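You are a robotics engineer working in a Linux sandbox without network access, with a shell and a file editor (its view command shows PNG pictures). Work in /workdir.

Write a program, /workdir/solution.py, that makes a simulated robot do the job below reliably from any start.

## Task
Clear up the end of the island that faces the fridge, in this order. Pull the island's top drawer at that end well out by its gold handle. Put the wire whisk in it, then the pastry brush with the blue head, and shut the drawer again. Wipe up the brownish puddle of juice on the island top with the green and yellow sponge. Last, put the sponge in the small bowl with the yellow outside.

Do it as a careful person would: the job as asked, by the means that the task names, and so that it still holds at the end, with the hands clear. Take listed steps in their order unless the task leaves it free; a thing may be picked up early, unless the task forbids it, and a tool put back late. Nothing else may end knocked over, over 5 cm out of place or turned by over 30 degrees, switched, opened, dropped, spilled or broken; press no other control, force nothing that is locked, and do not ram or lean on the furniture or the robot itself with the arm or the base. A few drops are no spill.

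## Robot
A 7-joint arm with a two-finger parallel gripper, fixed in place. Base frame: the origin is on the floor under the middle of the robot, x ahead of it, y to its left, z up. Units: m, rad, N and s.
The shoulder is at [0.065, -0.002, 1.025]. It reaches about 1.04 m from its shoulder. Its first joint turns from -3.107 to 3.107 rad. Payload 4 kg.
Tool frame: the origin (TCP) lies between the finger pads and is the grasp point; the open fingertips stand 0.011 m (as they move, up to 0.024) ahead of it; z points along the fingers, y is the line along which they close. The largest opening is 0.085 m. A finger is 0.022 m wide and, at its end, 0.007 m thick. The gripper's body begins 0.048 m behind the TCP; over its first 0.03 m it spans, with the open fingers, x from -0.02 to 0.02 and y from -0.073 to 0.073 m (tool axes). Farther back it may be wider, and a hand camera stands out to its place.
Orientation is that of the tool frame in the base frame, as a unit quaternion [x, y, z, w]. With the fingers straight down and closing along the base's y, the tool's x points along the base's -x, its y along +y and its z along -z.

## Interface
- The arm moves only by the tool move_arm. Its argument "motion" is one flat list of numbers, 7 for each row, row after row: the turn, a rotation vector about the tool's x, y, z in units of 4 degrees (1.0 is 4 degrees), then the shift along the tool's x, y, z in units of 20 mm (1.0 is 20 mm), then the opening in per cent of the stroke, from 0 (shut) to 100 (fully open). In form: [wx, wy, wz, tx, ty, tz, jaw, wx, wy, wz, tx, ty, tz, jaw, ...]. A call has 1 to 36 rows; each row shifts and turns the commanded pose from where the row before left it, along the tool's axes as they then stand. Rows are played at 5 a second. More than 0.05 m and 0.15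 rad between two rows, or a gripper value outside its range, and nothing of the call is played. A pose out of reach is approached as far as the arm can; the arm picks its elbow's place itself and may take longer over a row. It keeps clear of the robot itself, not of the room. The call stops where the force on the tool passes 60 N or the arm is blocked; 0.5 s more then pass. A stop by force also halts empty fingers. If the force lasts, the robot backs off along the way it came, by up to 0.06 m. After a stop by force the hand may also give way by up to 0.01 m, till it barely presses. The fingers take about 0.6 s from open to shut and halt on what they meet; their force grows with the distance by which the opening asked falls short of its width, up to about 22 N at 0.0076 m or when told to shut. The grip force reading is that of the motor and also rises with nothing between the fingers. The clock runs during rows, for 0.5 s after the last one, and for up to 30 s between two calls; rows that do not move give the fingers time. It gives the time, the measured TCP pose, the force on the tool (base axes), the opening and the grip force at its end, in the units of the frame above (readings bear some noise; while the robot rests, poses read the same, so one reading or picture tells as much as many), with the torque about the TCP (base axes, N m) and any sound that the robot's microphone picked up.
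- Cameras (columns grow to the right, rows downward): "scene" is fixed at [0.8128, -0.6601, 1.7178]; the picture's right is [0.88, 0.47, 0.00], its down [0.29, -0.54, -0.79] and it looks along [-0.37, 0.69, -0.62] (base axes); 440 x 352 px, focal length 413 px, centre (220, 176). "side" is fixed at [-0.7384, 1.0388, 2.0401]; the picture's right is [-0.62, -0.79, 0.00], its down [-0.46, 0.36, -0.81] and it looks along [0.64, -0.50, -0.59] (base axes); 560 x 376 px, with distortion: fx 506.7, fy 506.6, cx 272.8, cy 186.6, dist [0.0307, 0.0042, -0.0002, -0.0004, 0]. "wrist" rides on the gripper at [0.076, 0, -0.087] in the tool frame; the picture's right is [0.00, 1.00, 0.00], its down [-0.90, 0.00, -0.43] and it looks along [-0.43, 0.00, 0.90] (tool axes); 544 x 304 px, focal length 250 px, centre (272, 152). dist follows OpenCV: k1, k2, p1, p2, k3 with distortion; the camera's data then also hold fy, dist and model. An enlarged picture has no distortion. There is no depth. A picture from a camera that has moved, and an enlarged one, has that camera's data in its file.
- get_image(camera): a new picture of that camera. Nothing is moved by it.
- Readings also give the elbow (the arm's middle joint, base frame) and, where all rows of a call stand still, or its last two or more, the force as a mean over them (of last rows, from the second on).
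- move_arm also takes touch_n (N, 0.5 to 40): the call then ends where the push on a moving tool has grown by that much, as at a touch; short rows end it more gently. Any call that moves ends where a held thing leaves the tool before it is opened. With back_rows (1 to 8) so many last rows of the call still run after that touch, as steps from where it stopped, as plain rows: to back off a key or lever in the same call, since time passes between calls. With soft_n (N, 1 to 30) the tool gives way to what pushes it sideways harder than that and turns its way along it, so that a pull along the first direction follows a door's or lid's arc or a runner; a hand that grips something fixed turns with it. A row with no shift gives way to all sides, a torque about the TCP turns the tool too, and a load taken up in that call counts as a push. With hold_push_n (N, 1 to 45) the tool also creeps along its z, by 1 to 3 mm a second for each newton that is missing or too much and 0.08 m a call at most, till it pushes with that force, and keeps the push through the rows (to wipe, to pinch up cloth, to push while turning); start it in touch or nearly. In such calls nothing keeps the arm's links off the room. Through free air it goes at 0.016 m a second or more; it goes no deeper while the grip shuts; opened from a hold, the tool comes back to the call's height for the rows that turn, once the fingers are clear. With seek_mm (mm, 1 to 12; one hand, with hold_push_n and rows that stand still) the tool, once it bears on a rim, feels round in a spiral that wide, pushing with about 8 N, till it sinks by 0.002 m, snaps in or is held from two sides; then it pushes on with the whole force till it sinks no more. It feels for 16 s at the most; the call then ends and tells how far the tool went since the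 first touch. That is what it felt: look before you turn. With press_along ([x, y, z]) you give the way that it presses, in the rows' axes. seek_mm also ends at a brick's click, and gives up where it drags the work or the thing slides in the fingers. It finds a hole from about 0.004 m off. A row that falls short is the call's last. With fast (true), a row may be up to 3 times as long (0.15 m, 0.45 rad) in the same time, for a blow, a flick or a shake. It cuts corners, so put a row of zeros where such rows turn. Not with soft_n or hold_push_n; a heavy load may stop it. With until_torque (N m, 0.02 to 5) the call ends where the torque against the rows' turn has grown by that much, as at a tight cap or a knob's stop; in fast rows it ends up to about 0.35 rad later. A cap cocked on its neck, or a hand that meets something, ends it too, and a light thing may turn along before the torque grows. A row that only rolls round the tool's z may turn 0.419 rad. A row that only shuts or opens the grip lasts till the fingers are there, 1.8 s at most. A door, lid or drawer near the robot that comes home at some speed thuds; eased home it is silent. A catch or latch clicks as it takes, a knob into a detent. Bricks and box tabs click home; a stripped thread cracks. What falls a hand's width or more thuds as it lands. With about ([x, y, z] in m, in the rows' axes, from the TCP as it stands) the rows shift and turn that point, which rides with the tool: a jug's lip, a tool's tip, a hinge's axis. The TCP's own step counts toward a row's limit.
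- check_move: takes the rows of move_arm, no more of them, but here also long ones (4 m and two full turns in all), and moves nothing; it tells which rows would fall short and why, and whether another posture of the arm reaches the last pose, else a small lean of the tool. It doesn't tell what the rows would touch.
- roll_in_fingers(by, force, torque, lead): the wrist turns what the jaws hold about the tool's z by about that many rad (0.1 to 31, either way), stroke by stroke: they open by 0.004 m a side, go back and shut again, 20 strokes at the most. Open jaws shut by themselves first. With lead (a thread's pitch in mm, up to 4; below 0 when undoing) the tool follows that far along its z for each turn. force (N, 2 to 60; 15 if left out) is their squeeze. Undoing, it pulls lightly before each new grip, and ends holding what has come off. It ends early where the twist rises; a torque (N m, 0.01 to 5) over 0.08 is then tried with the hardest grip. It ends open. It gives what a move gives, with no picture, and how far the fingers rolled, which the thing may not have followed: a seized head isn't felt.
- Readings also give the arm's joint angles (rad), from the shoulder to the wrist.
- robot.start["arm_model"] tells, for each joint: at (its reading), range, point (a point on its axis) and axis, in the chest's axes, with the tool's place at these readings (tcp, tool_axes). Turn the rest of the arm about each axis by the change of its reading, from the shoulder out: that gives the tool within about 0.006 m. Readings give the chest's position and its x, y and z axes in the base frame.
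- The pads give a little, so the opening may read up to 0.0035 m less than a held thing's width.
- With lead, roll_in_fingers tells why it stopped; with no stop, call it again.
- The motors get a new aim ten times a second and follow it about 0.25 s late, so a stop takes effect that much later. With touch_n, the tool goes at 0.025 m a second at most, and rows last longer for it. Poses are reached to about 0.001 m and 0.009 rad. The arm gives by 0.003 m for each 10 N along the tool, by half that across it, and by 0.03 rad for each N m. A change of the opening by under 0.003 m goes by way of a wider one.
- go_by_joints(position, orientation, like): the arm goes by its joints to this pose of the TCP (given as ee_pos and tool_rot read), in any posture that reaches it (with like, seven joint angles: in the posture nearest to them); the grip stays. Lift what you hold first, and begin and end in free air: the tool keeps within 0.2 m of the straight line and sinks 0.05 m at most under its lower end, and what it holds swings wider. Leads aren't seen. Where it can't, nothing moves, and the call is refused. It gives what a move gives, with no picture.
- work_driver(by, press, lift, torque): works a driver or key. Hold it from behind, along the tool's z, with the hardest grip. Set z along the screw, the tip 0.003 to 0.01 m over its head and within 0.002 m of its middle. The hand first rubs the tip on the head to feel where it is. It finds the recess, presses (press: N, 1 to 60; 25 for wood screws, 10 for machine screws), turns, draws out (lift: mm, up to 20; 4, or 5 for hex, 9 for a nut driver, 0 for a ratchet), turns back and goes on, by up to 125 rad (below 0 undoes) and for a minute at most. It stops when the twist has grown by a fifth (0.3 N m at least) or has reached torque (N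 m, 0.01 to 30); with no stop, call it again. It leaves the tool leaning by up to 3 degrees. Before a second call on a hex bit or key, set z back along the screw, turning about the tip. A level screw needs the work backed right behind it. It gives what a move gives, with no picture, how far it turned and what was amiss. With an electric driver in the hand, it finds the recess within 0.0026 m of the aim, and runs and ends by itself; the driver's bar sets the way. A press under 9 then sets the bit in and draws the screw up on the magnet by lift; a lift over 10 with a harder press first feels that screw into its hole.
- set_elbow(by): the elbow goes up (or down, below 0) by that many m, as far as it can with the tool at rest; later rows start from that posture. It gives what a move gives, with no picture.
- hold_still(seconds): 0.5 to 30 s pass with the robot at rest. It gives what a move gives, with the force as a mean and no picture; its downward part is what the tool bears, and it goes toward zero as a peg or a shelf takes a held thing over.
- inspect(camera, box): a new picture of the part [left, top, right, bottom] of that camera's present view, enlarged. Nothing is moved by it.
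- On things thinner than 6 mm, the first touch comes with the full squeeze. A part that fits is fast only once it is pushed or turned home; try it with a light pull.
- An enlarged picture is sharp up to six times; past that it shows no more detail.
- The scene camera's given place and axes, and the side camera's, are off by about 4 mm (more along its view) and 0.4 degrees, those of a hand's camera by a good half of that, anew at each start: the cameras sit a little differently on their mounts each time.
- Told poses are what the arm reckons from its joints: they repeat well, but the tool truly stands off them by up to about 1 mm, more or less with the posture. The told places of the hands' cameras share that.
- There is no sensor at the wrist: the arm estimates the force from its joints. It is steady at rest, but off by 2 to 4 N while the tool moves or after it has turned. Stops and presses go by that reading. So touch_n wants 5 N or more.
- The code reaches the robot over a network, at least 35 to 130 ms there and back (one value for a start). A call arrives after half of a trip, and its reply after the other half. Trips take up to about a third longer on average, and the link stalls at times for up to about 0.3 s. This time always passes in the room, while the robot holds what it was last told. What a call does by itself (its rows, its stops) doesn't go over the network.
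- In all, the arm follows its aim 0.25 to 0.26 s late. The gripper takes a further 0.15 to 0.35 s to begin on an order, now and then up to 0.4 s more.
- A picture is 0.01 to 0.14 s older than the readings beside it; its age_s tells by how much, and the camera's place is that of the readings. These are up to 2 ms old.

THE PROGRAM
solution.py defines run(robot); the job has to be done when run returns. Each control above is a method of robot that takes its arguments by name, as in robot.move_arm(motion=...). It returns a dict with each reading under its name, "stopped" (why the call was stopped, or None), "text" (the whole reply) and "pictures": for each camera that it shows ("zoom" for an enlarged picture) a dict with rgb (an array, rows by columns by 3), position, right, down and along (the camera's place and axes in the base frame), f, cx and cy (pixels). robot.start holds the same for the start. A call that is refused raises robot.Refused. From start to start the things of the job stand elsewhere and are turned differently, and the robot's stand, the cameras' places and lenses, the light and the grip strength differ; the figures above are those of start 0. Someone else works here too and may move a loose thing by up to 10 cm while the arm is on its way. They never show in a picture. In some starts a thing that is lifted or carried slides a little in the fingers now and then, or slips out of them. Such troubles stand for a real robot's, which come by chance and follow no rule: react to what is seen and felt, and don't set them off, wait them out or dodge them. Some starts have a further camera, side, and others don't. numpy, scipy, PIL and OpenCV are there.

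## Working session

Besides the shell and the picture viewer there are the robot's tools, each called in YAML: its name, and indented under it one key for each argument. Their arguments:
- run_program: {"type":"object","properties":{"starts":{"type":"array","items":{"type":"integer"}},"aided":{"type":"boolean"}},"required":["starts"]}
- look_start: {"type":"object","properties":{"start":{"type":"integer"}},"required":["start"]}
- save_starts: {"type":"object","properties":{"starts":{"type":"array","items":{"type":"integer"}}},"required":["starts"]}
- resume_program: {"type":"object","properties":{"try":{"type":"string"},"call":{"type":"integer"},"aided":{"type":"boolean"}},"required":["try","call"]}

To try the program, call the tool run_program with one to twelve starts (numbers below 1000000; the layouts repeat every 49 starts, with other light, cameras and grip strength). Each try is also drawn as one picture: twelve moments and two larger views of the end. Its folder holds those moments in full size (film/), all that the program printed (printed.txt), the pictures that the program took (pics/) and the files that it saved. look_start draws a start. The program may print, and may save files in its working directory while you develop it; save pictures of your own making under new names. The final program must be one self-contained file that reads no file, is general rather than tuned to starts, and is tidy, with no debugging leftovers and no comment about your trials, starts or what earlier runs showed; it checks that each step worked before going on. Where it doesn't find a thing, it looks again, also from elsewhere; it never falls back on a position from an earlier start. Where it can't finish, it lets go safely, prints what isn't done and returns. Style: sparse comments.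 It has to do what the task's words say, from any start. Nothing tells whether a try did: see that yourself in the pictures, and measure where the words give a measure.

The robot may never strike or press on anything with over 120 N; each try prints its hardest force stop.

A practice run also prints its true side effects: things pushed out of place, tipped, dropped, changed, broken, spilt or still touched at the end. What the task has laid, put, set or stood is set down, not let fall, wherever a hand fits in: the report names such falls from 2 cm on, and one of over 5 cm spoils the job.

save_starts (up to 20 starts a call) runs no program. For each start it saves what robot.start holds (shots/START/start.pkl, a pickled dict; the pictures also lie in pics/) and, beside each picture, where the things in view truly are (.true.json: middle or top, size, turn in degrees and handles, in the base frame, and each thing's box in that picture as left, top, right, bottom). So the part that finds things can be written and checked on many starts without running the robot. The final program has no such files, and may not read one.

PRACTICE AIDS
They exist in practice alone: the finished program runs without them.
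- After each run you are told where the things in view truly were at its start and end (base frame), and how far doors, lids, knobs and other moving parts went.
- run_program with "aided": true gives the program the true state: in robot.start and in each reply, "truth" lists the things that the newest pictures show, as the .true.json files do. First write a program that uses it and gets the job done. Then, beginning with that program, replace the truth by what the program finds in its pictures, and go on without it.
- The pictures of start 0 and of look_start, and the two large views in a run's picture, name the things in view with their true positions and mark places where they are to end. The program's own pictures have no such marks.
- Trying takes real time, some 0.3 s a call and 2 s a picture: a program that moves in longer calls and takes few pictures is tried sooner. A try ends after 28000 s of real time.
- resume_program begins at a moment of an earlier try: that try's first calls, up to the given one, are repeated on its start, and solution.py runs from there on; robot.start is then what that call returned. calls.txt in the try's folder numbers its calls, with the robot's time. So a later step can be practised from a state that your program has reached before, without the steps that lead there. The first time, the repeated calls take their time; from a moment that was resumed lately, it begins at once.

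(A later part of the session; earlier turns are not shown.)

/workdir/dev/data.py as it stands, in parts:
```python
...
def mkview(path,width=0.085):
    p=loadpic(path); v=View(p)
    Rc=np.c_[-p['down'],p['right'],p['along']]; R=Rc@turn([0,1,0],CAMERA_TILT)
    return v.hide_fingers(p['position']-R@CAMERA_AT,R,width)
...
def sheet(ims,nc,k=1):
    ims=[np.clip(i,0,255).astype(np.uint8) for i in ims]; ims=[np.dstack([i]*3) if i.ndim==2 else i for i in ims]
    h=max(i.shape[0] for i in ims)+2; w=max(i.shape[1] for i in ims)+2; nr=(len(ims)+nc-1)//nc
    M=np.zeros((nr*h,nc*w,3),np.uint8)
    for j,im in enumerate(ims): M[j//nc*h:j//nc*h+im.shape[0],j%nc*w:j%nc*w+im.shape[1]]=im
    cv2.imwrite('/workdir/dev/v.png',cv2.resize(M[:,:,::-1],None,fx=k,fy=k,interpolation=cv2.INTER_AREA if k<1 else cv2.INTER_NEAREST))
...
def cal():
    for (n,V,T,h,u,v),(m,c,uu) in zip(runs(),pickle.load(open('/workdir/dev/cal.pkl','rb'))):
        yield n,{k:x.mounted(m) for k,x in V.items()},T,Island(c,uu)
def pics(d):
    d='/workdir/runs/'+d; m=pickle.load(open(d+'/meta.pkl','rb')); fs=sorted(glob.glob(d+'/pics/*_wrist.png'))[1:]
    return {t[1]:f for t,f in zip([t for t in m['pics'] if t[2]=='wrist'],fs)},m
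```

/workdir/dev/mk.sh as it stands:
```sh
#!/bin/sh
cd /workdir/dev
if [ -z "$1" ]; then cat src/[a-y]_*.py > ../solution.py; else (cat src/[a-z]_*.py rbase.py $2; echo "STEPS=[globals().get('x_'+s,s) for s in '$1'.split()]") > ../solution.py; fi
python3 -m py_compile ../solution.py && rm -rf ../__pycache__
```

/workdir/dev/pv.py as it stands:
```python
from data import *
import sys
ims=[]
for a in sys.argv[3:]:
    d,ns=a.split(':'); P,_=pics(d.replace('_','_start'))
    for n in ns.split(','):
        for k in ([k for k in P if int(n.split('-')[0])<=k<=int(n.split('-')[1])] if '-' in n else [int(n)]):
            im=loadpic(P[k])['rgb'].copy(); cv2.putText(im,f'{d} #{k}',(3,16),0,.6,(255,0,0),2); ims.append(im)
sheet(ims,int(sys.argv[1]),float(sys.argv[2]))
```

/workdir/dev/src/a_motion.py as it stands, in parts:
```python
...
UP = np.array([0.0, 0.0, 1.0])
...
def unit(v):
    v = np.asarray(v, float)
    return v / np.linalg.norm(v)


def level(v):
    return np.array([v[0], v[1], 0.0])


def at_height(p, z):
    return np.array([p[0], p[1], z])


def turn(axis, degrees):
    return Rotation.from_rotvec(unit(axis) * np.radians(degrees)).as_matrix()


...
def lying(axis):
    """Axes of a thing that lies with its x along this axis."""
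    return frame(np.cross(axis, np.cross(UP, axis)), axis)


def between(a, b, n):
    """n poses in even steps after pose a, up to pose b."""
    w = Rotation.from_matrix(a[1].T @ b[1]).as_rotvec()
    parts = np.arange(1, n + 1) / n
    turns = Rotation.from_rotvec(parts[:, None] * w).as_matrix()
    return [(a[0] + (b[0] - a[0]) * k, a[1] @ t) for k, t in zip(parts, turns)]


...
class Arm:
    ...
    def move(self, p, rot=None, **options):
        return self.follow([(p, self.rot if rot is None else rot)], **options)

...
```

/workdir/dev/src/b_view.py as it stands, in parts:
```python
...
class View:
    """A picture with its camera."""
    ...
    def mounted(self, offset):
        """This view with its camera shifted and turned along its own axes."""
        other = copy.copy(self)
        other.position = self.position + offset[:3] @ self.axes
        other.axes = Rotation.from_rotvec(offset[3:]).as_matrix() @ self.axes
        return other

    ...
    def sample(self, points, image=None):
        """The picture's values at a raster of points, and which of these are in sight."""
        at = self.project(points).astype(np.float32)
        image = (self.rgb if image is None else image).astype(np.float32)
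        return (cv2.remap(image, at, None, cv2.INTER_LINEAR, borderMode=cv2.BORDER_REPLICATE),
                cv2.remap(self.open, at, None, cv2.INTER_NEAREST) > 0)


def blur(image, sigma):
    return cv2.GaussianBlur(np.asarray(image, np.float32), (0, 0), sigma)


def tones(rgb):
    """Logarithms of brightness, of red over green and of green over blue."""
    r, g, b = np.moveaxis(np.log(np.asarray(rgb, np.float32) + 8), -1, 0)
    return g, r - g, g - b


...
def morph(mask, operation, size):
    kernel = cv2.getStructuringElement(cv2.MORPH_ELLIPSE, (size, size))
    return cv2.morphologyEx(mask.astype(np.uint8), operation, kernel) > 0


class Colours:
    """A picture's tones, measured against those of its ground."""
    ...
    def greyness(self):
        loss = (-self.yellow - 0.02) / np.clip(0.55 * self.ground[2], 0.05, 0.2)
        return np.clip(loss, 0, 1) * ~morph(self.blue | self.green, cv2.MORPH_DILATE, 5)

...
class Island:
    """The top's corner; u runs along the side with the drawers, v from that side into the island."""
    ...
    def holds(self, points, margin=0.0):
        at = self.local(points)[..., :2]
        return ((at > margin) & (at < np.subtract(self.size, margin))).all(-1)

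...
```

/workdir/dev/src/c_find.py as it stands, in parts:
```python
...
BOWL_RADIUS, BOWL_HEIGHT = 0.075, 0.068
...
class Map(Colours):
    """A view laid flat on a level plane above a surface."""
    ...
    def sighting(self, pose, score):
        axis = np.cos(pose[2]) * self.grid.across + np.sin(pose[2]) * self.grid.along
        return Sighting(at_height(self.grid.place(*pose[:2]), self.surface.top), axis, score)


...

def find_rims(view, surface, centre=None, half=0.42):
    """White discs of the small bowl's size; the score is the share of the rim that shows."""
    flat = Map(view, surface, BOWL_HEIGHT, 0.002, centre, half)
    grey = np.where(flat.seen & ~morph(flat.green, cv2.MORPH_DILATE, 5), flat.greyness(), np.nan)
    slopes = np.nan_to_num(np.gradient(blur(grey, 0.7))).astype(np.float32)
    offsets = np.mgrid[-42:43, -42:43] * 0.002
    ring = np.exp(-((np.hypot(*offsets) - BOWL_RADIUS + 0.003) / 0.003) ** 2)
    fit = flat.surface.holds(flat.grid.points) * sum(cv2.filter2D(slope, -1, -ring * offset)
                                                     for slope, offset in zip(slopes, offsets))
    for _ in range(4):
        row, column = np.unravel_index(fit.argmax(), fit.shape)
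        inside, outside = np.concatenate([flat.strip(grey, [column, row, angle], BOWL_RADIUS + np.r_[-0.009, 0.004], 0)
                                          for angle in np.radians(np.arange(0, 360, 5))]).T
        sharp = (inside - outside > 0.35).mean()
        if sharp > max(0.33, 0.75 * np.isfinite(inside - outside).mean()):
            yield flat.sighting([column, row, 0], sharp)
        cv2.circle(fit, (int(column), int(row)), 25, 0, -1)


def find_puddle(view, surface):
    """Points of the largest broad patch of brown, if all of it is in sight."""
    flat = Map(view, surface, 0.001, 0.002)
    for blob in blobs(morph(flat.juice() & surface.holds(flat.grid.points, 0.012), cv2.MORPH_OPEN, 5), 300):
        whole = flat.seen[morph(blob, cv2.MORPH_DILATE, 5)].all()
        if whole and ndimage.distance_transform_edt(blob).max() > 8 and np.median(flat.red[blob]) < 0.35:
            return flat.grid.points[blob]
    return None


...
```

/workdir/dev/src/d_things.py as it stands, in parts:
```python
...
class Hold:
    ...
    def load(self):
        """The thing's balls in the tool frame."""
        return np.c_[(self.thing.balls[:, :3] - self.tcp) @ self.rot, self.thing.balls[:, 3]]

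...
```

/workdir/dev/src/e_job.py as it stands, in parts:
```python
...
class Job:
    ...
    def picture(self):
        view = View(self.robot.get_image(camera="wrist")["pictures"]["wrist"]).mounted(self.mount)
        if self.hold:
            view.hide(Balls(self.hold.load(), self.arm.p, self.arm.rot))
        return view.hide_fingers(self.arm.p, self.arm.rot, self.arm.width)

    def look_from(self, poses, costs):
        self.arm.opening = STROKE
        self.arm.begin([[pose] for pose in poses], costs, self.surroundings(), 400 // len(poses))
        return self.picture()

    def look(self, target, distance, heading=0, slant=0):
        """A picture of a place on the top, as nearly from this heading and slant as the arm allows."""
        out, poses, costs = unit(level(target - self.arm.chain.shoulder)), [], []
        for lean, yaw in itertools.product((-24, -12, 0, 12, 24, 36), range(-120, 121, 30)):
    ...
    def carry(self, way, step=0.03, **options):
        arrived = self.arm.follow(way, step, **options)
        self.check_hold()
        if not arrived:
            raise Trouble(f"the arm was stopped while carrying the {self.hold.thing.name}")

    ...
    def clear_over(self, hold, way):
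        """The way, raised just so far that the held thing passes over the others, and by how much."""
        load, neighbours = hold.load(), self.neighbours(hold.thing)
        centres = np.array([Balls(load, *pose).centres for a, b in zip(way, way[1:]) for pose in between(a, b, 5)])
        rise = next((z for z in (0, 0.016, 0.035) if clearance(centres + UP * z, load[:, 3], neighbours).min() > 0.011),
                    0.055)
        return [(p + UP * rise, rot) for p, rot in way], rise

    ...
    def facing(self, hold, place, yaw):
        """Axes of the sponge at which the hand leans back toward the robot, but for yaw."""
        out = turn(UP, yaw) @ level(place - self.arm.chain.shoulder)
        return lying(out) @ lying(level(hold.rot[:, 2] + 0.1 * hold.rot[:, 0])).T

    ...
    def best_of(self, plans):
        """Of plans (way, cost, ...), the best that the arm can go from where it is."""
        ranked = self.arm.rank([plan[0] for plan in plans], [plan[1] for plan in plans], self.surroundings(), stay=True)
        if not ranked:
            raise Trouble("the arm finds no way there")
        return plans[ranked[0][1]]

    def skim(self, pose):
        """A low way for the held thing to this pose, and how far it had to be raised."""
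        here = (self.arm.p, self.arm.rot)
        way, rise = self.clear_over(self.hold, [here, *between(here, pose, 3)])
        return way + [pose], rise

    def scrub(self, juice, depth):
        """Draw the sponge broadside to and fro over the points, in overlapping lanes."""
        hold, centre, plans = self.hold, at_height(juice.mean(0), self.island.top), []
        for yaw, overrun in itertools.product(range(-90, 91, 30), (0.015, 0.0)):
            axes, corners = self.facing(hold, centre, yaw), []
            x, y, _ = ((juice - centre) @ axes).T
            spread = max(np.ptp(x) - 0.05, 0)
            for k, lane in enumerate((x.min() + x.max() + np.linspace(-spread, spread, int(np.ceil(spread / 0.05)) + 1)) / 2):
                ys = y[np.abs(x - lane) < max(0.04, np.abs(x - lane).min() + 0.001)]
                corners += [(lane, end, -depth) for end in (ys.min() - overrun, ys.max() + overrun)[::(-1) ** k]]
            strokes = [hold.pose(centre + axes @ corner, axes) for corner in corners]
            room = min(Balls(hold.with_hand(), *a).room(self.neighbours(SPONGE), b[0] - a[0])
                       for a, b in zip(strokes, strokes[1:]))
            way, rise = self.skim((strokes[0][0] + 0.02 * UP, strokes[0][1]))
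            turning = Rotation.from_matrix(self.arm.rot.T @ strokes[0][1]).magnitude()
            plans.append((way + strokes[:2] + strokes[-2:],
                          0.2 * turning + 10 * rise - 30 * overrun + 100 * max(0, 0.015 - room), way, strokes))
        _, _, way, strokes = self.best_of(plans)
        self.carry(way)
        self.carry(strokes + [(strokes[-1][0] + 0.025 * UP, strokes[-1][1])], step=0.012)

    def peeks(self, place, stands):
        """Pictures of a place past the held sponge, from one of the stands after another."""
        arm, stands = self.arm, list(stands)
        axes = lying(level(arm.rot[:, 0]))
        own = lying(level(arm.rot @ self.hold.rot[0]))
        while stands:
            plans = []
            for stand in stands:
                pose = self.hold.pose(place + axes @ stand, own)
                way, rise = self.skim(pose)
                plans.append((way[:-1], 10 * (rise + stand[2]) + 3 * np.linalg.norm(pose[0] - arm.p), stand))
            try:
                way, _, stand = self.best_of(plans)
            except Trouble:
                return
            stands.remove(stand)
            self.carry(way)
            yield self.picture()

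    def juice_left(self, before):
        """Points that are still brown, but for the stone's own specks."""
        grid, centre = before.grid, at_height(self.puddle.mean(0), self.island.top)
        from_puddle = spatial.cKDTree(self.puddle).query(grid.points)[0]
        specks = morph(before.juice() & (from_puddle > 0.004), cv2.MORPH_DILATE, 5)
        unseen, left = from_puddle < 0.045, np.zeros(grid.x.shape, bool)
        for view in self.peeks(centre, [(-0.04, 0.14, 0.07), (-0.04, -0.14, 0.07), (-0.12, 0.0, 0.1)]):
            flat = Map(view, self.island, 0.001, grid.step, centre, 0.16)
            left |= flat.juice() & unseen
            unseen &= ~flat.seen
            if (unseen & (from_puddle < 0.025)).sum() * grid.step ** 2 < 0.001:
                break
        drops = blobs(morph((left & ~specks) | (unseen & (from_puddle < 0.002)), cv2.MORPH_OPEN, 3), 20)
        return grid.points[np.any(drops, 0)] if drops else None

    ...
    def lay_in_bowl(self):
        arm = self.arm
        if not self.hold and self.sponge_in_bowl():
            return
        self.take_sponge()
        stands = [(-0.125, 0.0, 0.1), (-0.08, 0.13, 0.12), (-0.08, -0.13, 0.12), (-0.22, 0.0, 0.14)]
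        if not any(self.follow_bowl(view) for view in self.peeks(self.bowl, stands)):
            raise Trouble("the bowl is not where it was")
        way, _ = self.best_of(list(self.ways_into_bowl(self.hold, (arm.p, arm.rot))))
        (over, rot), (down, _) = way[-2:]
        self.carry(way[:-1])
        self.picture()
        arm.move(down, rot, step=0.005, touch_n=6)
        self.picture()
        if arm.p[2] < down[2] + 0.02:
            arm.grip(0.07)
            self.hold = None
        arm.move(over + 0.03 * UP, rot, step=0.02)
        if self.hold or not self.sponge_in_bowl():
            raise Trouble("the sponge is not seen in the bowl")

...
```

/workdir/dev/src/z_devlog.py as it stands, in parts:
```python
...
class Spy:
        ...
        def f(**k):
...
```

```bash
cd /workdir/runs/016_start0; grep '^#' log.txt | sed -n '26,36p;92,104p' | sed 's/ F \[[^]]*\]//' | cut -c1-150; python3 - <<'E'
import pickle
s=pickle.load(open('/workdir/shots/0/start.pkl','rb')); print(s['arm_model']['range'])
E
cd /workdir/dev; python3 pv.py 3 0.8 016_0:31-35,98-104 016_5:34-43
```

```text
#26 98.7 move 2  [0.3437, 0.3356, 0.98] w 0.0851 0.1 q [ 0.07  0.35 -0.62  1.86 -0.35  0.84  1.44]  
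#27 100.9 move 8 {'touch_n': 8} [0.3435, 0.3347, 0.9409] w 0.0851 0.0 q [ 0.08  0.42 -0.62  1.93 -0.34  0.72  1.48]  
#28 102.5 move 2  [0.3444, 0.334, 0.9435] w 0.0356 9.8 q [ 0.08  0.42 -0.62  1.92 -0.34  0.73  1.47]  mean force: [-1.04, -1.06, 2.8]
#29 103.5 move 2  [0.3432, 0.3344, 0.9655] w 0.0347 7.6 q [ 0.07  0.38 -0.62  1.88 -0.34  0.81  1.45]  
#30 106.8 move 11  [0.5865, 0.2745, 0.9611] w 0.0347 7.5 q [ 0.04  0.89 -0.52  0.96 -0.09  1.43  1.72]  
#31 113.2 move 29  [0.5664, 0.3077, 0.9664] w 0.0347 7.5 q [ 0.08  0.86 -0.55  1.   -0.08  1.38  1.66]  
#32 116.1 move 10  [0.4233, 0.1573, 1.01] w 0.0347 7.5 q [-0.35  0.44 -0.62  1.62 -0.22  1.3   1.94]  
#33 get_image {'camera': 'wrist'}
#34 119.2 move 10  [0.63, 0.236, 1.0588] w 0.0347 7.5 q [ 0.09  1.   -0.51  0.37 -0.07  1.91  1.68]  
#35 get_image {'camera': 'wrist'}
#36 122.7 move 13  [0.3446, 0.3323, 1.0585] w 0.0347 7.6 q [ 0.01  0.26 -0.66  1.7  -0.34  1.09  1.36]  
#92 239.2 move 8 {'touch_n': 8} [0.3459, 0.3368, 0.9399] w 0.0851 0.1 q [-0.1   0.52 -0.91  1.92 -0.07  0.68  1.22]  
#93 241.2 move 2  [0.3468, 0.3364, 0.9426] w 0.036 9.9 q [-0.1   0.51 -0.9   1.91 -0.07  0.7   1.22]  mean force: [0.22, -1.02, 2.02]
#94 242.2 move 2  [0.3461, 0.336, 0.9655] w 0.0353 7.9 q [-0.12  0.47 -0.93  1.87 -0.09  0.77  1.22]  
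#95 245.7 move 13  [0.5967, 0.2559, 1.0599] w 0.0347 7.6 q [-0.09  0.82 -0.78  0.87  0.06  1.52  1.38]  
#96 get_image {'camera': 'wrist'}
#97 249.6 move 14  [0.6928, 0.3722, 1.0262] w 0.0347 8.2 q [ 0.44  0.73 -0.19  0.98  0.16  0.96 -0.09]  
#98 get_image {'camera': 'wrist'}
#99 252.9 move 12 {'touch_n': 6} [0.6939, 0.371, 0.9704] w 0.0353 7.9 q [ 0.44  0.76 -0.18  1.1   0.17  0.8  -0.1 ]  
#100 get_image {'camera': 'wrist'}
#101 254.6 move 2  [0.6936, 0.3713, 0.9699] w 0.07 0.1 q [ 0.45  0.76 -0.17  1.1   0.18  0.81 -0.11]  mean force: [-1.14, 0.63, 1.25]
#102 256.2 move 5  [0.6934, 0.3709, 1.0558] w 0.07 0.0 q [ 0.45  0.72 -0.19  0.9   0.15  1.04 -0.07]  
#103 257.8 move 4  [0.6195, 0.3287, 1.1286] w 0.0851 0.0 q [ 0.41  0.44 -0.21  1.19  0.13  0.98 -0.09]  
#104 get_image {'camera': 'wrist'}
[[-3.05433, 3.05433], [-2.19911, 2.19911], [-3.05433, 3.05433], [0.03491, 2.53073], [-3.05433, 3.05433], [-2.04204, 2.04204], [-3.05433, 3.05433]]
```

View /workdir/dev/v.png

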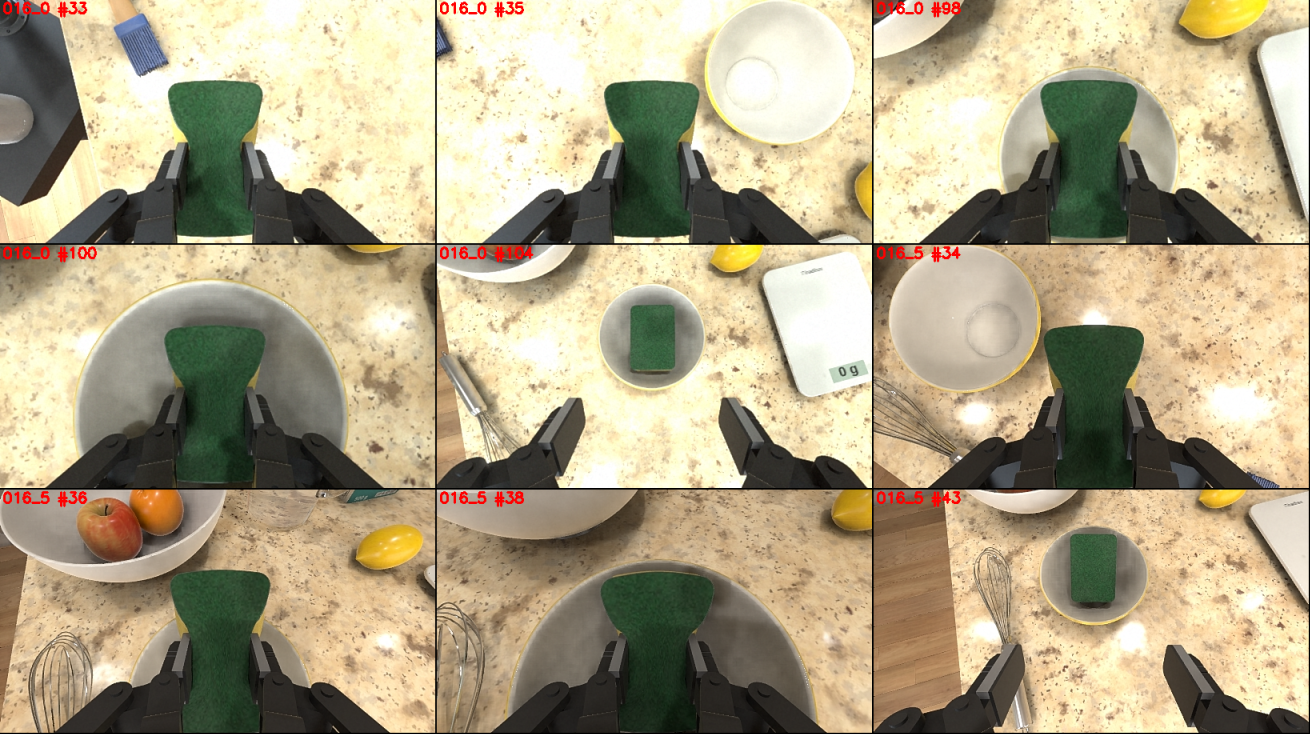

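```bash
cd /workdir/dev; cat >> data.py <<'E'
def allviews(pat='01[3-9]_*'):
    """(run, call, tag, view, island, truth) of every wrist picture"""
    for d in sorted(glob.glob('/workdir/runs/'+pat)):
        if not os.path.exists(d+'/meta.pkl'): continue
        n=os.path.basename(d); P,m=pics(n); e=m.get('extra')
        if not e or not e['island']: continue
        isl=Island(*e['island']); T={}
        for tag,k,c,pos,tr in m['pics']:
            for t in tr or []: T[t['name']]=t
            if c=='wrist': yield n.replace('start',''),k,tag,(lambda f=P[k],w=0.085: mkview(f,w).mounted(e['mount'])),isl,{**m['truth'],**T}
E
cat > t15.py <<'E'
from data import *
import sys
miss=[];n=0;fp=0;E=[]
def items():
    for r,k,tag,V,isl,T in allviews(): yield r,k,V(),isl,T
    for r,V,T,isl in cal():
        for k,v in V.items(): yield r,k,v,isl,T
out=[]
for r,k,v,isl,T in items():
    if 'cereal bowl' not in T: continue
    b=at_height(T['cereal bowl']['centre'],isl.top)
    ring=b+UP*BOWL_HEIGHT+BOWL_RADIUS*np.array([[[np.cos(a),np.sin(a),0] for a in np.arange(0,6.28,.1)]])
    rgb,seen=v.sample(ring); vis=(seen&~Colours(rgb,seen).green).mean()
    if v.position[2]>1.0: out.append((r,k,v,isl,b,vis))
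pickle.dump([(r,k,v.__dict__,(isl.corner,isl.u),b,vis) for r,k,v,isl,b,vis in out],open('/tmp/rims.pkl','wb'))
print(len(out),sum(o[5]>.5 for o in out))
E
python3 t15.py
cat > t16.py <<'E'
from data import *
import sys
if len(sys.argv)>1: exec(open(sys.argv[1]).read())
res=[];ims=[];fps=[]
for r,k,vd,ii,b,vis in pickle.load(open('/tmp/rims.pkl','rb')):
    v=View.__new__(View); v.__dict__=vd; isl=Island(*ii)
    rims=list(find_rims(v,isl,b+[.03,-.02,0],0.2))
    good=[s for s in rims if np.linalg.norm(s.place-b)<.012]; bad=[s for s in rims if np.linalg.norm(s.place-b)>=.012]
    if bad: fps.append((r,k,round(vis,2),round(bad[0].score,2)))
    if vis>.45:
        res.append((good[0].score/vis if good else 0, np.linalg.norm(good[0].place-b) if good else 0))
        if not good or good[0].score/vis<.7: im=v.rgb.copy(); cv2.putText(im,f'{r} {k} {vis:.2f} {res[-1][0]:.2f}',(3,26),0,.9,(255,0,0),2); ims.append(im)
res=np.array(res); print(len(res),'missed',(res[:,0]==0).sum(),'score pct',np.percentile(res[res[:,0]>0,0],[1,10,50]),'err',np.percentile(res[:,1],[50,90,100])); print('FP',fps)
if ims: sheet(ims[:20],4,.55)
E
python3 t16.py
```

```text
367 105
115 missed 30 score pct [0.797 0.889 0.97 ] err [0.001 0.003 0.005]
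FP []
```

View /workdir/dev/v.png

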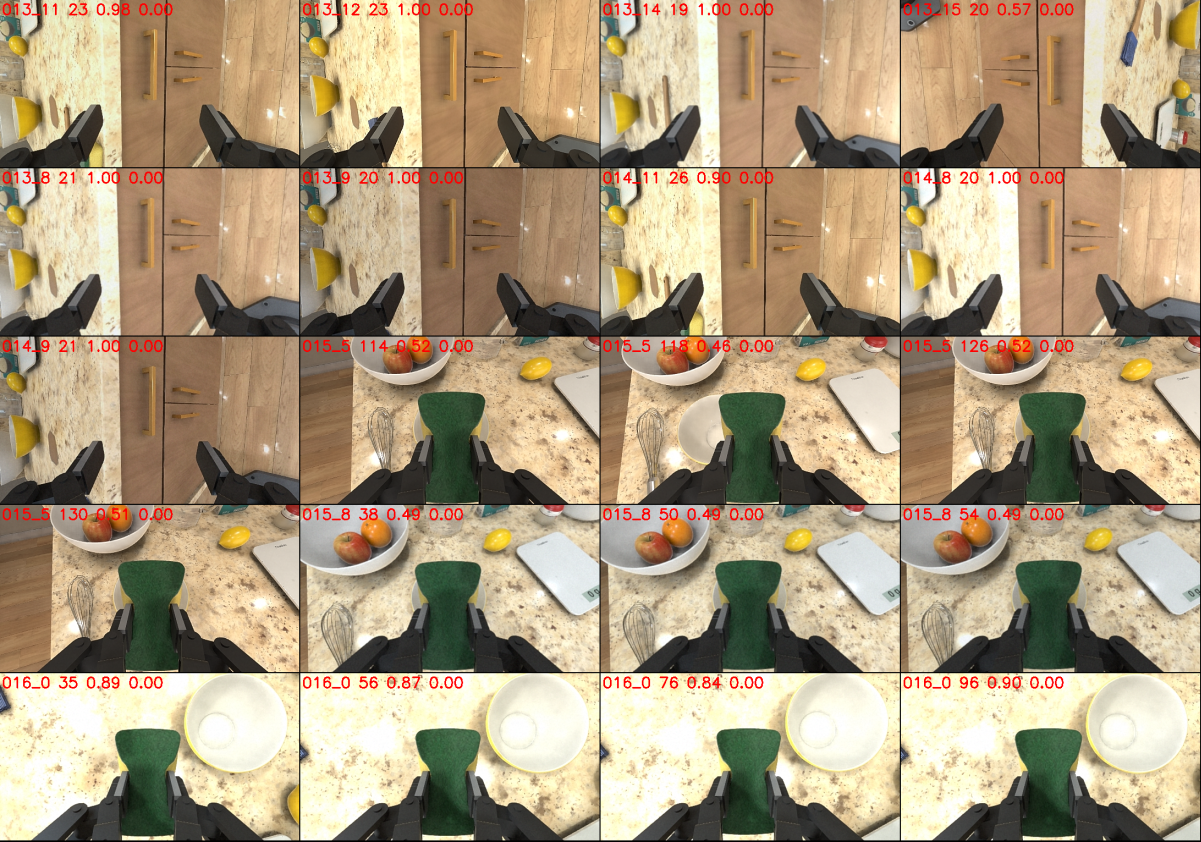

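```bash
cd /workdir/dev; cat > /tmp/f.py <<'E'
def rim_share(view, place):
    """The share of a bowl's rim at this place that shows as pale inside a yellower edge, and the share in sight."""
    angles, radii = np.radians(np.arange(360))[:, None], BOWL_RADIUS + np.arange(-0.013, 0.0051, 0.001)
    rgb, seen = view.sample(place + np.dstack([radii * np.cos(angles), radii * np.sin(angles), 0 * radii * angles + BOWL_HEIGHT]))
    light, red, yellow = (tone.reshape(60, 6, -1).mean(1) for tone in tones(rgb))
    seen = seen.reshape(60, -1).all(1) & (red.min(1) > -0.15)
    edge = yellow[:, 9:].max(1) - yellow[:, :7].mean(1)
    return (seen & (edge > 0.04 + 2 * np.ptp(yellow[:, :7], axis=1))).mean(), seen.mean()
E
cat > t17.py <<'E'
from data import *
exec(open('/tmp/f.py').read())
rng=np.random.default_rng(0); pos=[];neg=[]
for r,k,vd,ii,b,vis in pickle.load(open('/tmp/rims.pkl','rb')):
    v=View.__new__(View); v.__dict__=vd; isl=Island(*ii)
    if v.position[2]<1.05 or -unit(b-v.position)[2]<.5: continue
    s,w=rim_share(v,b)
    if w>.12: pos.append((round(s/w,2),round(w,2),r,k))
    for _ in range(40):
        p=b+turn(UP,rng.uniform(0,360))@[rng.uniform(.02,.2),0,0]; s,w=rim_share(v,p)
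        if w>.12: neg.append((round(s/w,2),round(w,2),r,k,round(np.linalg.norm(p-b),3)))
print(len(pos),len(neg)); 
for x in sorted(pos)[:22]: print(*x)
print(); 
for x in sorted(neg)[::-1][:8]: print(*x)
print([x for x in sorted(neg)[::-1] if x[1]>.4][:3])
E
python3 t17.py
```

```text
133 5305
0.5 0.13 015_5 112
0.5 0.13 015_5 116
0.5 0.13 015_5 120
0.5 0.13 015_5 124
0.5 0.4 015_8 54
0.52 0.42 015_5 130
0.54 0.4 015_5 114
0.54 0.4 015_5 126
0.57 0.38 015_8 50
0.58 0.4 015_8 38
0.62 0.13 015_8 44
0.62 0.13 016_8 35
0.76 0.42 015_5 118
0.76 0.42 016_0 98
0.8 0.17 016_9 36
0.8 1.0 0 s1
0.81 0.43 015_8 46
0.83 0.38 015_5 122
0.87 0.38 015_8 42
0.89 0.45 016_9 38
0.93 0.23 016_5 38
0.93 0.23 016_8 37

0.93 0.25 013_7 14 0.193
0.62 0.22 013_7 7 0.13
0.62 0.13 015_5 116 0.022
0.56 0.15 015_5 55 0.027
0.5 0.17 013_15 44 0.025
0.5 0.13 013_15 44 0.157
0.47 0.25 45 pastry brush 0.153
0.46 0.4 015_8 54 0.079
[(np.float64(0.33), np.float64(0.65), '014_11', 58, np.float64(0.021)), (np.float64(0.33), np.float64(0.45), '015_8', 52, np.float64(0.171)), (np.float64(0.32), np.float64(0.63), '014_11', 58, np.float64(0.02))]
```

```bash
cd /workdir/dev; python3 - <<'E'
s=open('src/c_find.py').read()
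a=s.index('def find_rims('); b=s.index('def find_puddle')
s=s[:a]+'''def rim_share(view, place):
    """The share of a bowl's rim at this place that shows as pale within a yellower edge, and the share in sight."""
    spokes = Rotation.from_rotvec(np.outer(np.radians(np.arange(360)), UP)).apply([1, 0, 0])
    radii = BOWL_RADIUS + np.arange(-0.013, 0.0051, 0.001)
    rgb, seen = view.sample(place + BOWL_HEIGHT * UP + spokes[:, None] * radii[:, None])
    _, red, yellow = (tone.reshape(60, 6, -1).mean(1) for tone in tones(rgb))
    seen = seen.reshape(60, -1).all(1) & (red.min(1) > -0.15)
    inside, edge = yellow[:, :7], yellow[:, 9:].max(1)
    return (seen & (edge > inside.mean(1) + 0.04 + 2 * np.ptp(inside, axis=1))).mean(), seen.mean()


def find_rims(view, surface, centre=None, half=0.42, least=0.3):
    """White discs of the small bowl's size; the score is the share of the rim that shows."""
    flat = Map(view, surface, BOWL_HEIGHT, 0.002, centre, half)
    grey = np.where(flat.seen & ~morph(flat.green, cv2.MORPH_DILATE, 5), flat.greyness(), np.nan)
    slopes = np.nan_to_num(np.gradient(blur(grey, 0.7))).astype(np.float32)
    offsets = np.mgrid[-42:43, -42:43] * 0.002
    ring = np.exp(-((np.hypot(*offsets) - BOWL_RADIUS + 0.003) / 0.003) ** 2)
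    fit = surface.holds(flat.grid.points) * sum(cv2.filter2D(slope, -1, -ring * offset)
                                                for slope, offset in zip(slopes, offsets))
    for _ in range(4):
        row, column = np.unravel_index(fit.argmax(), fit.shape)
        rim = flat.sighting([column, row, 0], 0)
        rim.score, in_sight = rim_share(view, rim.place)
        if rim.score > max(least, 0.6 * in_sight):
            yield rim
        cv2.circle(fit, (int(column), int(row)), 25, 0, -1)


'''+s[b:]
open('src/c_find.py','w').write(s)
s=open('t16.py').read().replace("    rims=list","    if v.position[2]<1.05 or -unit(b-v.position)[2]<.5: continue\n    rims=list"); open('t16.py','w').write(s)
E
python3 t16.py; python3 - <<'E'
import sys; sys.path.insert(0,'/workdir/dev')
from data import *
for r,k,vd,ii,b,vis in pickle.load(open('/tmp/rims.pkl','rb')):
    v=View.__new__(View); v.__dict__=vd; isl=Island(*ii)
    if str(r).startswith('016') and np.linalg.norm(level(v.position-b))<.1 and v.position[2]<1.2:
        print(r,k,round(v.position[2],3),round(vis,2),[(np.round(s.place-b,3),round(s.score,2)) for s in find_rims(v,isl,b,.2,.08)])
E
```

```text
99 missed 9 score pct [0.789 0.883 0.964] err [0.002 0.003 0.005]
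FP []
016_0 98 1.142 0.67 [(array([-0.001, -0.001,  0.   ]), np.float64(0.2))]
016_0 100 1.086 0.51 [(array([-0.001, -0.001,  0.   ]), np.float64(0.45))]
016_5 36 1.149 0.13 []
016_5 38 1.082 0.48 [(array([0.   , 0.002, 0.   ]), np.float64(0.23))]
016_8 35 1.151 0.16 []
016_8 37 1.085 0.49 [(array([0.002, 0.002, 0.   ]), np.float64(0.3))]
016_9 36 1.149 0.27 [(array([0.002, 0.002, 0.   ]), np.float64(0.13))]
016_9 38 1.085 0.49 [(array([0., 0., 0.]), np.float64(0.4))]
```

```bash
cd /workdir/dev; python3 - <<'E'
s=open('src/e_job.py').read()
a=s.index('    def peeks('); b=s.index('    def juice_left')
s=s[:a]+'''    def peeks(self, place, stands):
        """Pictures of a place past the held sponge, from one of the stands after another."""
        hold, stands = self.hold, list(stands)
        while stands:
            plans = []
            for stand, yaw in itertools.product(stands, range(-60, 61, 30)):
                axes = self.facing(hold, place, yaw)
                pose = hold.pose(place + lying(level(axes @ hold.rot[:, 0])) @ stand, axes)
                way, cost = self.skim(pose)
                plans.append((way[:-1], cost + 10 * stand[2], stand))
            try:
                way, _, stand = self.best_of(plans)
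            except Trouble:
                return
            stands.remove(stand)
            self.carry(way)
            yield self.picture()

'''+s[b:]
s=s.replace('''        """A low way for the held thing to this pose, and how far it had to be raised."""
        here = (self.arm.p, self.arm.rot)
        way, rise = self.clear_over(self.hold, [here, *between(here, pose, 3)])
        return way + [pose], rise
''','''        """A low way for the held thing to this pose, and its cost."""
        here = (self.arm.p, self.arm.rot)
        way, rise = self.clear_over(self.hold, [here, *between(here, pose, 3)])
        turning = Rotation.from_matrix(here[1].T @ pose[1]).magnitude()
        return way + [pose], 10 * rise + 0.2 * turning + np.linalg.norm(pose[0] - here[0])
''')
s=s.replace('''            way, rise = self.skim((strokes[0][0] + 0.02 * UP, strokes[0][1]))
            turning = Rotation.from_matrix(self.arm.rot.T @ strokes[0][1]).magnitude()
            plans.append((way + strokes[:2] + strokes[-2:],
                          0.2 * turning + 10 * rise - 30 * overrun + 100 * max(0, 0.015 - room), way, strokes))
''','''            way, cost = self.skim((strokes[0][0] + 0.02 * UP, strokes[0][1]))
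            cost += 100 * max(0, 0.015 - room) - 30 * overrun
            plans.append((way + strokes[:2] + strokes[-2:], cost, way, strokes))
''')
s=s.replace('''        self.picture()
        arm.move(down, rot, step=0.005, touch_n=6)
        self.picture()
        if arm.p[2] < down[2] + 0.02:
''','''        arm.move(down, rot, step=0.005, touch_n=6)
        rims = find_rims(self.picture(), self.island, self.bowl, 0.2, least=0.06)
        if arm.p[2] < down[2] + 0.02 and any(np.linalg.norm(rim.place - self.bowl) < 0.02 for rim in rims):
''')
open('src/e_job.py','w').write(s)
E
./mk.sh "survey open whisk brush shut wipe bowl"
```

```text
(no output)
```

run_program:
  starts: [5,7,28,34,31,44,21,9]
  aided: true

```text
start 5: the program ran to its end; ended at 325 s after 155 calls; force stops 0; side effects: none; picture: runs/017_start5/film.png
truly, at the start (base frame, m): left top drawer middle [0.518, 0.604, 0.766], slid to 0.0 (shut 0.0, open 0.46); whisk middle [0.17, 0.82, 0.937], turned 90.0 degrees; pastry brush middle [0.319, 0.469, 0.916], turned 13.0 degrees; sponge middle [0.236, 0.576, 0.926]; cereal bowl middle [0.318, 0.855, 0.944], turned 117.0 degrees
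truly, at the end (base frame, m): left top drawer middle [0.518, 0.604, 0.766], slid to 0.0 (shut 0.0, open 0.46); whisk middle [0.326, 0.528, 0.769], turned 179.0 degrees; pastry brush middle [0.526, 0.506, 0.752], turned -1.0 degrees; sponge middle [0.322, 0.869, 0.954]; cereal bowl middle [0.318, 0.855, 0.944], turned 117.0 degrees; apple middle [0.237, 1.091, 0.955], turned 0.0 degrees; serving bowl middle [0.27, 1.1, 0.96], turned 0.0 degrees; orange middle [0.303, 1.121, 0.956], turned 39.0 degrees; lemon middle [0.6, 0.97, 0.938], turned 0.0 degrees
truly, parts that move: left top drawer slides from 0 (shut) to 460 (open) mm: 0 at the start, 0 to 182.5 on the way, 0 at the end; kitchen scale tare button slides from 0 (shut) to 2 (open) mm: -0 at the start, -0 to -0 on the way, -0 at the end; right pantry door turns from 0 (shut) to 105 (open) degrees: 0 at the start, 0 to 0 on the way, 0 at the end; left pantry door turns from 0 (shut) to 95 (open) degrees: 0 at the start, 0 to 0 on the way, 0 at the end
survey 15; open 35; whisk 56; brush 114; shut 124; wipe 145; bowl 155; cpu 59

start 7: the program ran to its end; ended at 261 s after 117 calls; force stops 0; side effects: none; picture: runs/017_start7/film.png
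truly, at the start (base frame, m): left top drawer middle [0.518, 0.604, 0.766], slid to 0.0 (shut 0.0, open 0.46); whisk middle [0.17, 0.82, 0.937], turned 90.0 degrees; pastry brush middle [0.172, 0.464, 0.916], turned -27.0 degrees; sponge middle [0.276, 0.6, 0.926]; cereal bowl middle [0.312, 0.86, 0.944], turned 97.0 degrees
truly, at the end (base frame, m): left top drawer middle [0.518, 0.604, 0.766], slid to 0.0 (shut 0.0, open 0.46); whisk middle [0.325, 0.527, 0.769], turned 179.0 degrees; pastry brush middle [0.52, 0.505, 0.748], turned -1.0 degrees; sponge middle [0.312, 0.861, 0.95]; cereal bowl middle [0.312, 0.86, 0.944], turned 97.0 degrees; apple middle [0.237, 1.091, 0.955], turned 0.0 degrees; serving bowl middle [0.27, 1.1, 0.96], turned 0.0 degrees; orange middle [0.303, 1.121, 0.956], turned 39.0 degrees; lemon middle [0.6, 0.97, 0.938], turned 0.0 degrees
truly, parts that move: left top drawer slides from 0 (shut) to 460 (open) mm: 0 at the start, 0 to 182.5 on the way, 0 at the end; kitchen scale tare button slides from 0 (shut) to 2 (open) mm: -0 at the start, -0 to -0 on the way, -0 at the end; right pantry door turns from 0 (shut) to 105 (open) degrees: 0 at the start, 0 to 0 on the way, 0 at the end; left pantry door turns from 0 (shut) to 95 (open) degrees: 0 at the start, 0 to 0 on the way, 0 at the end
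survey 14; open 36; whisk 58; brush 78; shut 87; wipe 105; bowl 117; cpu 43

start 28: the program ran to its end; ended at 274 s after 120 calls; force stops 0; side effects: none; picture: runs/017_start28/film.png
truly, at the start (base frame, m): left top drawer middle [0.722, -0.08, 0.766], slid to 0.0 (shut 0.0, open 0.46); whisk middle [0.683, 0.3, 0.937], turned -58.0 degrees; pastry brush middle [0.434, -0.013, 0.916], turned -26.0 degrees; sponge middle [0.466, 0.139, 0.926]; cereal bowl middle [0.872, 0.058, 0.944], turned -42.0 degrees
truly, at the end (base frame, m): left top drawer middle [0.722, -0.08, 0.766], slid to 0.0004 (shut 0.0, open 0.46); whisk middle [0.642, -0.076, 0.769], turned -48.0 degrees; pastry brush middle [0.563, -0.049, 0.748], turned -45.0 degrees; sponge middle [0.872, 0.057, 0.95]; cereal bowl middle [0.872, 0.058, 0.944], turned -42.0 degrees; lemon middle [1.039, 0.121, 0.938], turned -45.0 degrees; kitchen scale middle [1.018, -0.07, 0.919], turned -45.0 degrees; kitchen scale tare button middle [0.996, -0.17, 0.929], slid to -0.0 (shut 0.0, open 0.002); water jug middle [1.075, 0.269, 1.015], turned -105.0 degrees; serving bowl middle [0.898, 0.446, 0.96], turned -45.0 degrees
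truly, parts that move: left top drawer slides from 0 (shut) to 460 (open) mm: 0 at the start, 0 to 197.1 on the way, 0.4 at the end; right pantry door turns from 0 (shut) to 105 (open) degrees: 0 at the start, 0 to 0 on the way, 0 at the end; left pantry door turns from 0 (shut) to 95 (open) degrees: 0 at the start, 0 to 0 on the way, 0 at the end; dial turns from 0 (shut) to 355 (open) degrees: 0 at the start, 0 to 0 on the way, 0 at the end; kitchen scale tare button slides from 0 (shut) to 2 (open) mm: -0 at the start, -0 to -0 on the way, -0 at the end
survey 18; open 37; whisk 55; brush 77; shut 89; wipe 110; bowl 120; cpu 43

start 34: the program ran to its end; ended at 295 s after 136 calls; force stops 0; side effects: none; picture: runs/017_start34/film.png
truly, at the start (base frame, m): left top drawer middle [0.318, 0.604, 0.766], slid to 0.0 (shut 0.0, open 0.46); whisk middle [0.029, 0.831, 0.937], turned 0.0 degrees; pastry brush middle [0.044, 0.432, 0.916], turned 170.0 degrees; sponge middle [0.065, 0.563, 0.926]; cereal bowl middle [0.277, 0.83, 0.944], turned 166.0 degrees
truly, at the end (base frame, m): left top drawer middle [0.318, 0.604, 0.766], slid to 0.0 (shut 0.0, open 0.46); whisk middle [0.259, 0.537, 0.767], turned -4.0 degrees; pastry brush middle [0.179, 0.498, 0.748], turned 180.0 degrees; sponge middle [0.28, 0.839, 0.952]; cereal bowl middle [0.277, 0.83, 0.944], turned 166.0 degrees; lemon middle [0.4, 0.97, 0.938], turned 0.0 degrees; kitchen scale middle [0.52, 0.82, 0.919], turned 0.0 degrees; kitchen scale tare button middle [0.575, 0.734, 0.929], slid to -0.0 (shut 0.0, open 0.002); water jug middle [0.32, 1.1, 1.015], turned -60.0 degrees; serving bowl middle [0.07, 1.1, 0.96], turned 0.0 degrees; orange middle [0.103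, 1.121, 0.956], turned 39.0 degrees; apple middle [0.037, 1.091, 0.955], turned 0.0 degrees
truly, parts that move: left top drawer slides from 0 (shut) to 460 (open) mm: 0 at the start, 0 to 182.5 on the way, 0 at the end; kitchen scale tare button slides from 0 (shut) to 2 (open) mm: -0 at the start, -0 to -0 on the way, -0 at the end; right pantry door turns from 0 (shut) to 105 (open) degrees: 0 at the start, 0 to 0 on the way, 0 at the end; left pantry door turns from 0 (shut) to 95 (open) degrees: 0 at the start, 0 to 0 on the way, 0 at the end; dial turns from 0 (shut) to 355 (open) degrees: 0 at the start, 0 to 0 on the way, 0 at the end
survey 23; open 46; whisk 70; brush 91; shut 101; wipe 124; bowl 136; cpu 41

start 31: the program ran to its end; ended at 341 s after 142 calls; force stops 0; side effects: none; picture: runs/017_start31/film.png
truly, at the start (base frame, m): left top drawer middle [0.722, -0.01, 0.766], slid to 0.0 (shut 0.0, open 0.46); whisk middle [0.549, 0.298, 0.937], turned -152.0 degrees; pastry brush middle [0.438, 0.127, 0.916], turned -45.0 degrees; sponge middle [0.415, 0.056, 0.926]; cereal bowl middle [0.795, 0.291, 0.944], turned -140.0 degrees
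truly, at the end (base frame, m): left top drawer middle [0.722, -0.01, 0.766], slid to 0.0 (shut 0.0, open 0.46); whisk middle [0.601, 0.06, 0.767], turned -41.0 degrees; pastry brush middle [0.559, 0.025, 0.748], turned 135.0 degrees; sponge middle [0.795, 0.291, 0.951]; cereal bowl middle [0.795, 0.291, 0.944], turned -140.0 degrees; apple middle [0.868, 0.533, 0.955], turned -45.0 degrees; serving bowl middle [0.898, 0.516, 0.96], turned -45.0 degrees; orange middle [0.936, 0.508, 0.956], turned -6.0 degrees; lemon middle [1.039, 0.191, 0.938], turned -45.0 degrees; water jug middle [1.075, 0.339, 1.015], turned -105.0 degrees
truly, parts that move: left top drawer slides from 0 (shut) to 460 (open) mm: 0 at the start, 0 to 197.1 on the way, 0 at the end; kitchen scale tare button slides from 0 (shut) to 2 (open) mm: -0 at the start, -0 to -0 on the way, -0 at the end; right pantry door turns from 0 (shut) to 105 (open) degrees: 0 at the start, 0 to 0 on the way, 0 at the end; left pantry door turns from 0 (shut) to 95 (open) degrees: 0 at the start, 0 to 0 on the way, 0 at the end
survey 16; open 33; whisk 78; brush 101; shut 111; wipe 133; bowl 142; cpu 62

start 44: the program ran to its end; ended at 298 s after 129 calls; force stops 0; side effects: none; picture: runs/017_start44/film.png
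truly, at the start (base frame, m): left top drawer middle [0.468, 0.654, 0.766], slid to 0.0 (shut 0.0, open 0.46); whisk middle [0.12, 0.87, 0.937], turned 90.0 degrees; pastry brush middle [0.319, 0.506, 0.916], turned -105.0 degrees; sponge middle [0.083, 0.657, 0.926]; cereal bowl middle [0.25, 0.924, 0.944], turned -3.0 degrees
truly, at the end (base frame, m): left top drawer middle [0.468, 0.653, 0.766], slid to 0.0007 (shut 0.0, open 0.46); whisk middle [0.352, 0.617, 0.769], turned 175.0 degrees; pastry brush middle [0.369, 0.579, 0.748], turned 0.0 degrees; sponge middle [0.254, 0.946, 0.96]; cereal bowl middle [0.25, 0.924, 0.944], turned -3.0 degrees; apple middle [0.187, 1.141, 0.955], turned 0.0 degrees; serving bowl middle [0.22, 1.15, 0.96], turned 0.0 degrees; orange middle [0.253, 1.171, 0.956], turned 39.0 degrees; lemon middle [0.55, 1.02, 0.938], turned 0.0 degrees; water jug middle [0.47, 1.15, 1.015], turned -60.0 degrees
truly, parts that move: left top drawer slides from 0 (shut) to 460 (open) mm: 0 at the start, 0 to 232.5 on the way, 0.7 at the end; right pantry door turns from 0 (shut) to 105 (open) degrees: 0 at the start, 0 to 0 on the way, 0 at the end; left pantry door turns from 0 (shut) to 95 (open) degrees: 0 at the start, 0 to 0 on the way, 0 at the end
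survey 18; open 45; whisk 64; brush 84; shut 94; wipe 117; bowl 129; cpu 42

start 21: the program ran to its end; ended at 273 s after 118 calls; force stops 0; side effects: none; picture: runs/017_start21/film.png
truly, at the start (base frame, m): left top drawer middle [0.793, 0.062, 0.766], slid to 0.0 (shut 0.0, open 0.46); whisk middle [0.677, 0.456, 0.937], turned -118.0 degrees; pastry brush middle [0.527, 0.224, 0.916], turned 70.0 degrees; sponge middle [0.65, 0.113, 0.926]; cereal bowl middle [0.843, 0.356, 0.944], turned 116.0 degrees
truly, at the end (base frame, m): left top drawer middle [0.793, 0.062, 0.766], slid to 0.0 (shut 0.0, open 0.46); whisk middle [0.68, 0.189, 0.769], turned -45.0 degrees; pastry brush middle [0.648, 0.068, 0.748], turned 136.0 degrees; sponge middle [0.85, 0.36, 0.951]; cereal bowl middle [0.843, 0.356, 0.944], turned 116.0 degrees; apple middle [0.939, 0.604, 0.955], turned -45.0 degrees; serving bowl middle [0.969, 0.587, 0.96], turned -45.0 degrees; orange middle [1.007, 0.579, 0.956], turned -6.0 degrees; lemon middle [1.11, 0.262, 0.938], turned -45.0 degrees; water jug middle [1.145, 0.411, 1.015], turned -105.0 degrees
truly, parts that move: left top drawer slides from 0 (shut) to 460 (open) mm: 0 at the start, 0 to 297 on the way, 0 at the end; kitchen scale tare button slides from 0 (shut) to 2 (open) mm: -0 at the start, -0 to -0 on the way, -0 at the end; left pantry door turns from 0 (shut) to 95 (open) degrees: 0 at the start, 0 to 0 on the way, 0 at the end; right pantry door turns from 0 (shut) to 105 (open) degrees: 0 at the start, 0 to 0 on the way, 0 at the end
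survey 16; open 37; whisk 58; brush 78; shut 89; wipe 108; bowl 118; cpu 45

start 9: the program ran to its end; ended at 306 s after 135 calls; force stops 0; side effects: none; picture: runs/017_start9/film.png
truly, at the start (base frame, m): left top drawer middle [0.618, 0.504, 0.766], slid to 0.0 (shut 0.0, open 0.46); whisk middle [0.27, 0.72, 0.937], turned 90.0 degrees; pastry brush middle [0.319, 0.368, 0.916], turned -20.0 degrees; sponge middle [0.307, 0.492, 0.926]; cereal bowl middle [0.502, 0.732, 0.944], turned 149.0 degrees
truly, at the end (base frame, m): left top drawer middle [0.618, 0.504, 0.766], slid to 0.0 (shut 0.0, open 0.46); whisk middle [0.464, 0.619, 0.769], turned 179.0 degrees; pastry brush middle [0.487, 0.407, 0.748], turned 0.0 degrees; sponge middle [0.506, 0.737, 0.951]; cereal bowl middle [0.502, 0.732, 0.944], turned 149.0 degrees; lemon middle [0.7, 0.87, 0.938], turned 0.0 degrees; apple middle [0.337, 0.991, 0.955], turned 0.0 degrees; serving bowl middle [0.37, 1.0, 0.96], turned 0.0 degrees; orange middle [0.403, 1.021, 0.956], turned 39.0 degrees; water jug middle [0.62, 1.0, 1.015], turned -60.0 degrees; kitchen scale middle [0.82, 0.72, 0.919], turned 0.0 degrees
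truly, parts that move: left top drawer slides from 0 (shut) to 460 (open) mm: 0 at the start, 0 to 400.1 on the way, 0 at the end; kitchen scale tare button slides from 0 (shut) to 2 (open) mm: -0 at the start, -0 to -0 on the way, -0 at the end; left pantry door turns from 0 (shut) to 95 (open) degrees: 0 at the start, 0 to 0 on the way, 0 at the end; right pantry door turns from 0 (shut) to 105 (open) degrees: 0 at the start, 0 to 0 on the way, 0 at the end
survey 16; open 37; whisk 60; brush 90; shut 102; wipe 125; bowl 135; cpu 45
```

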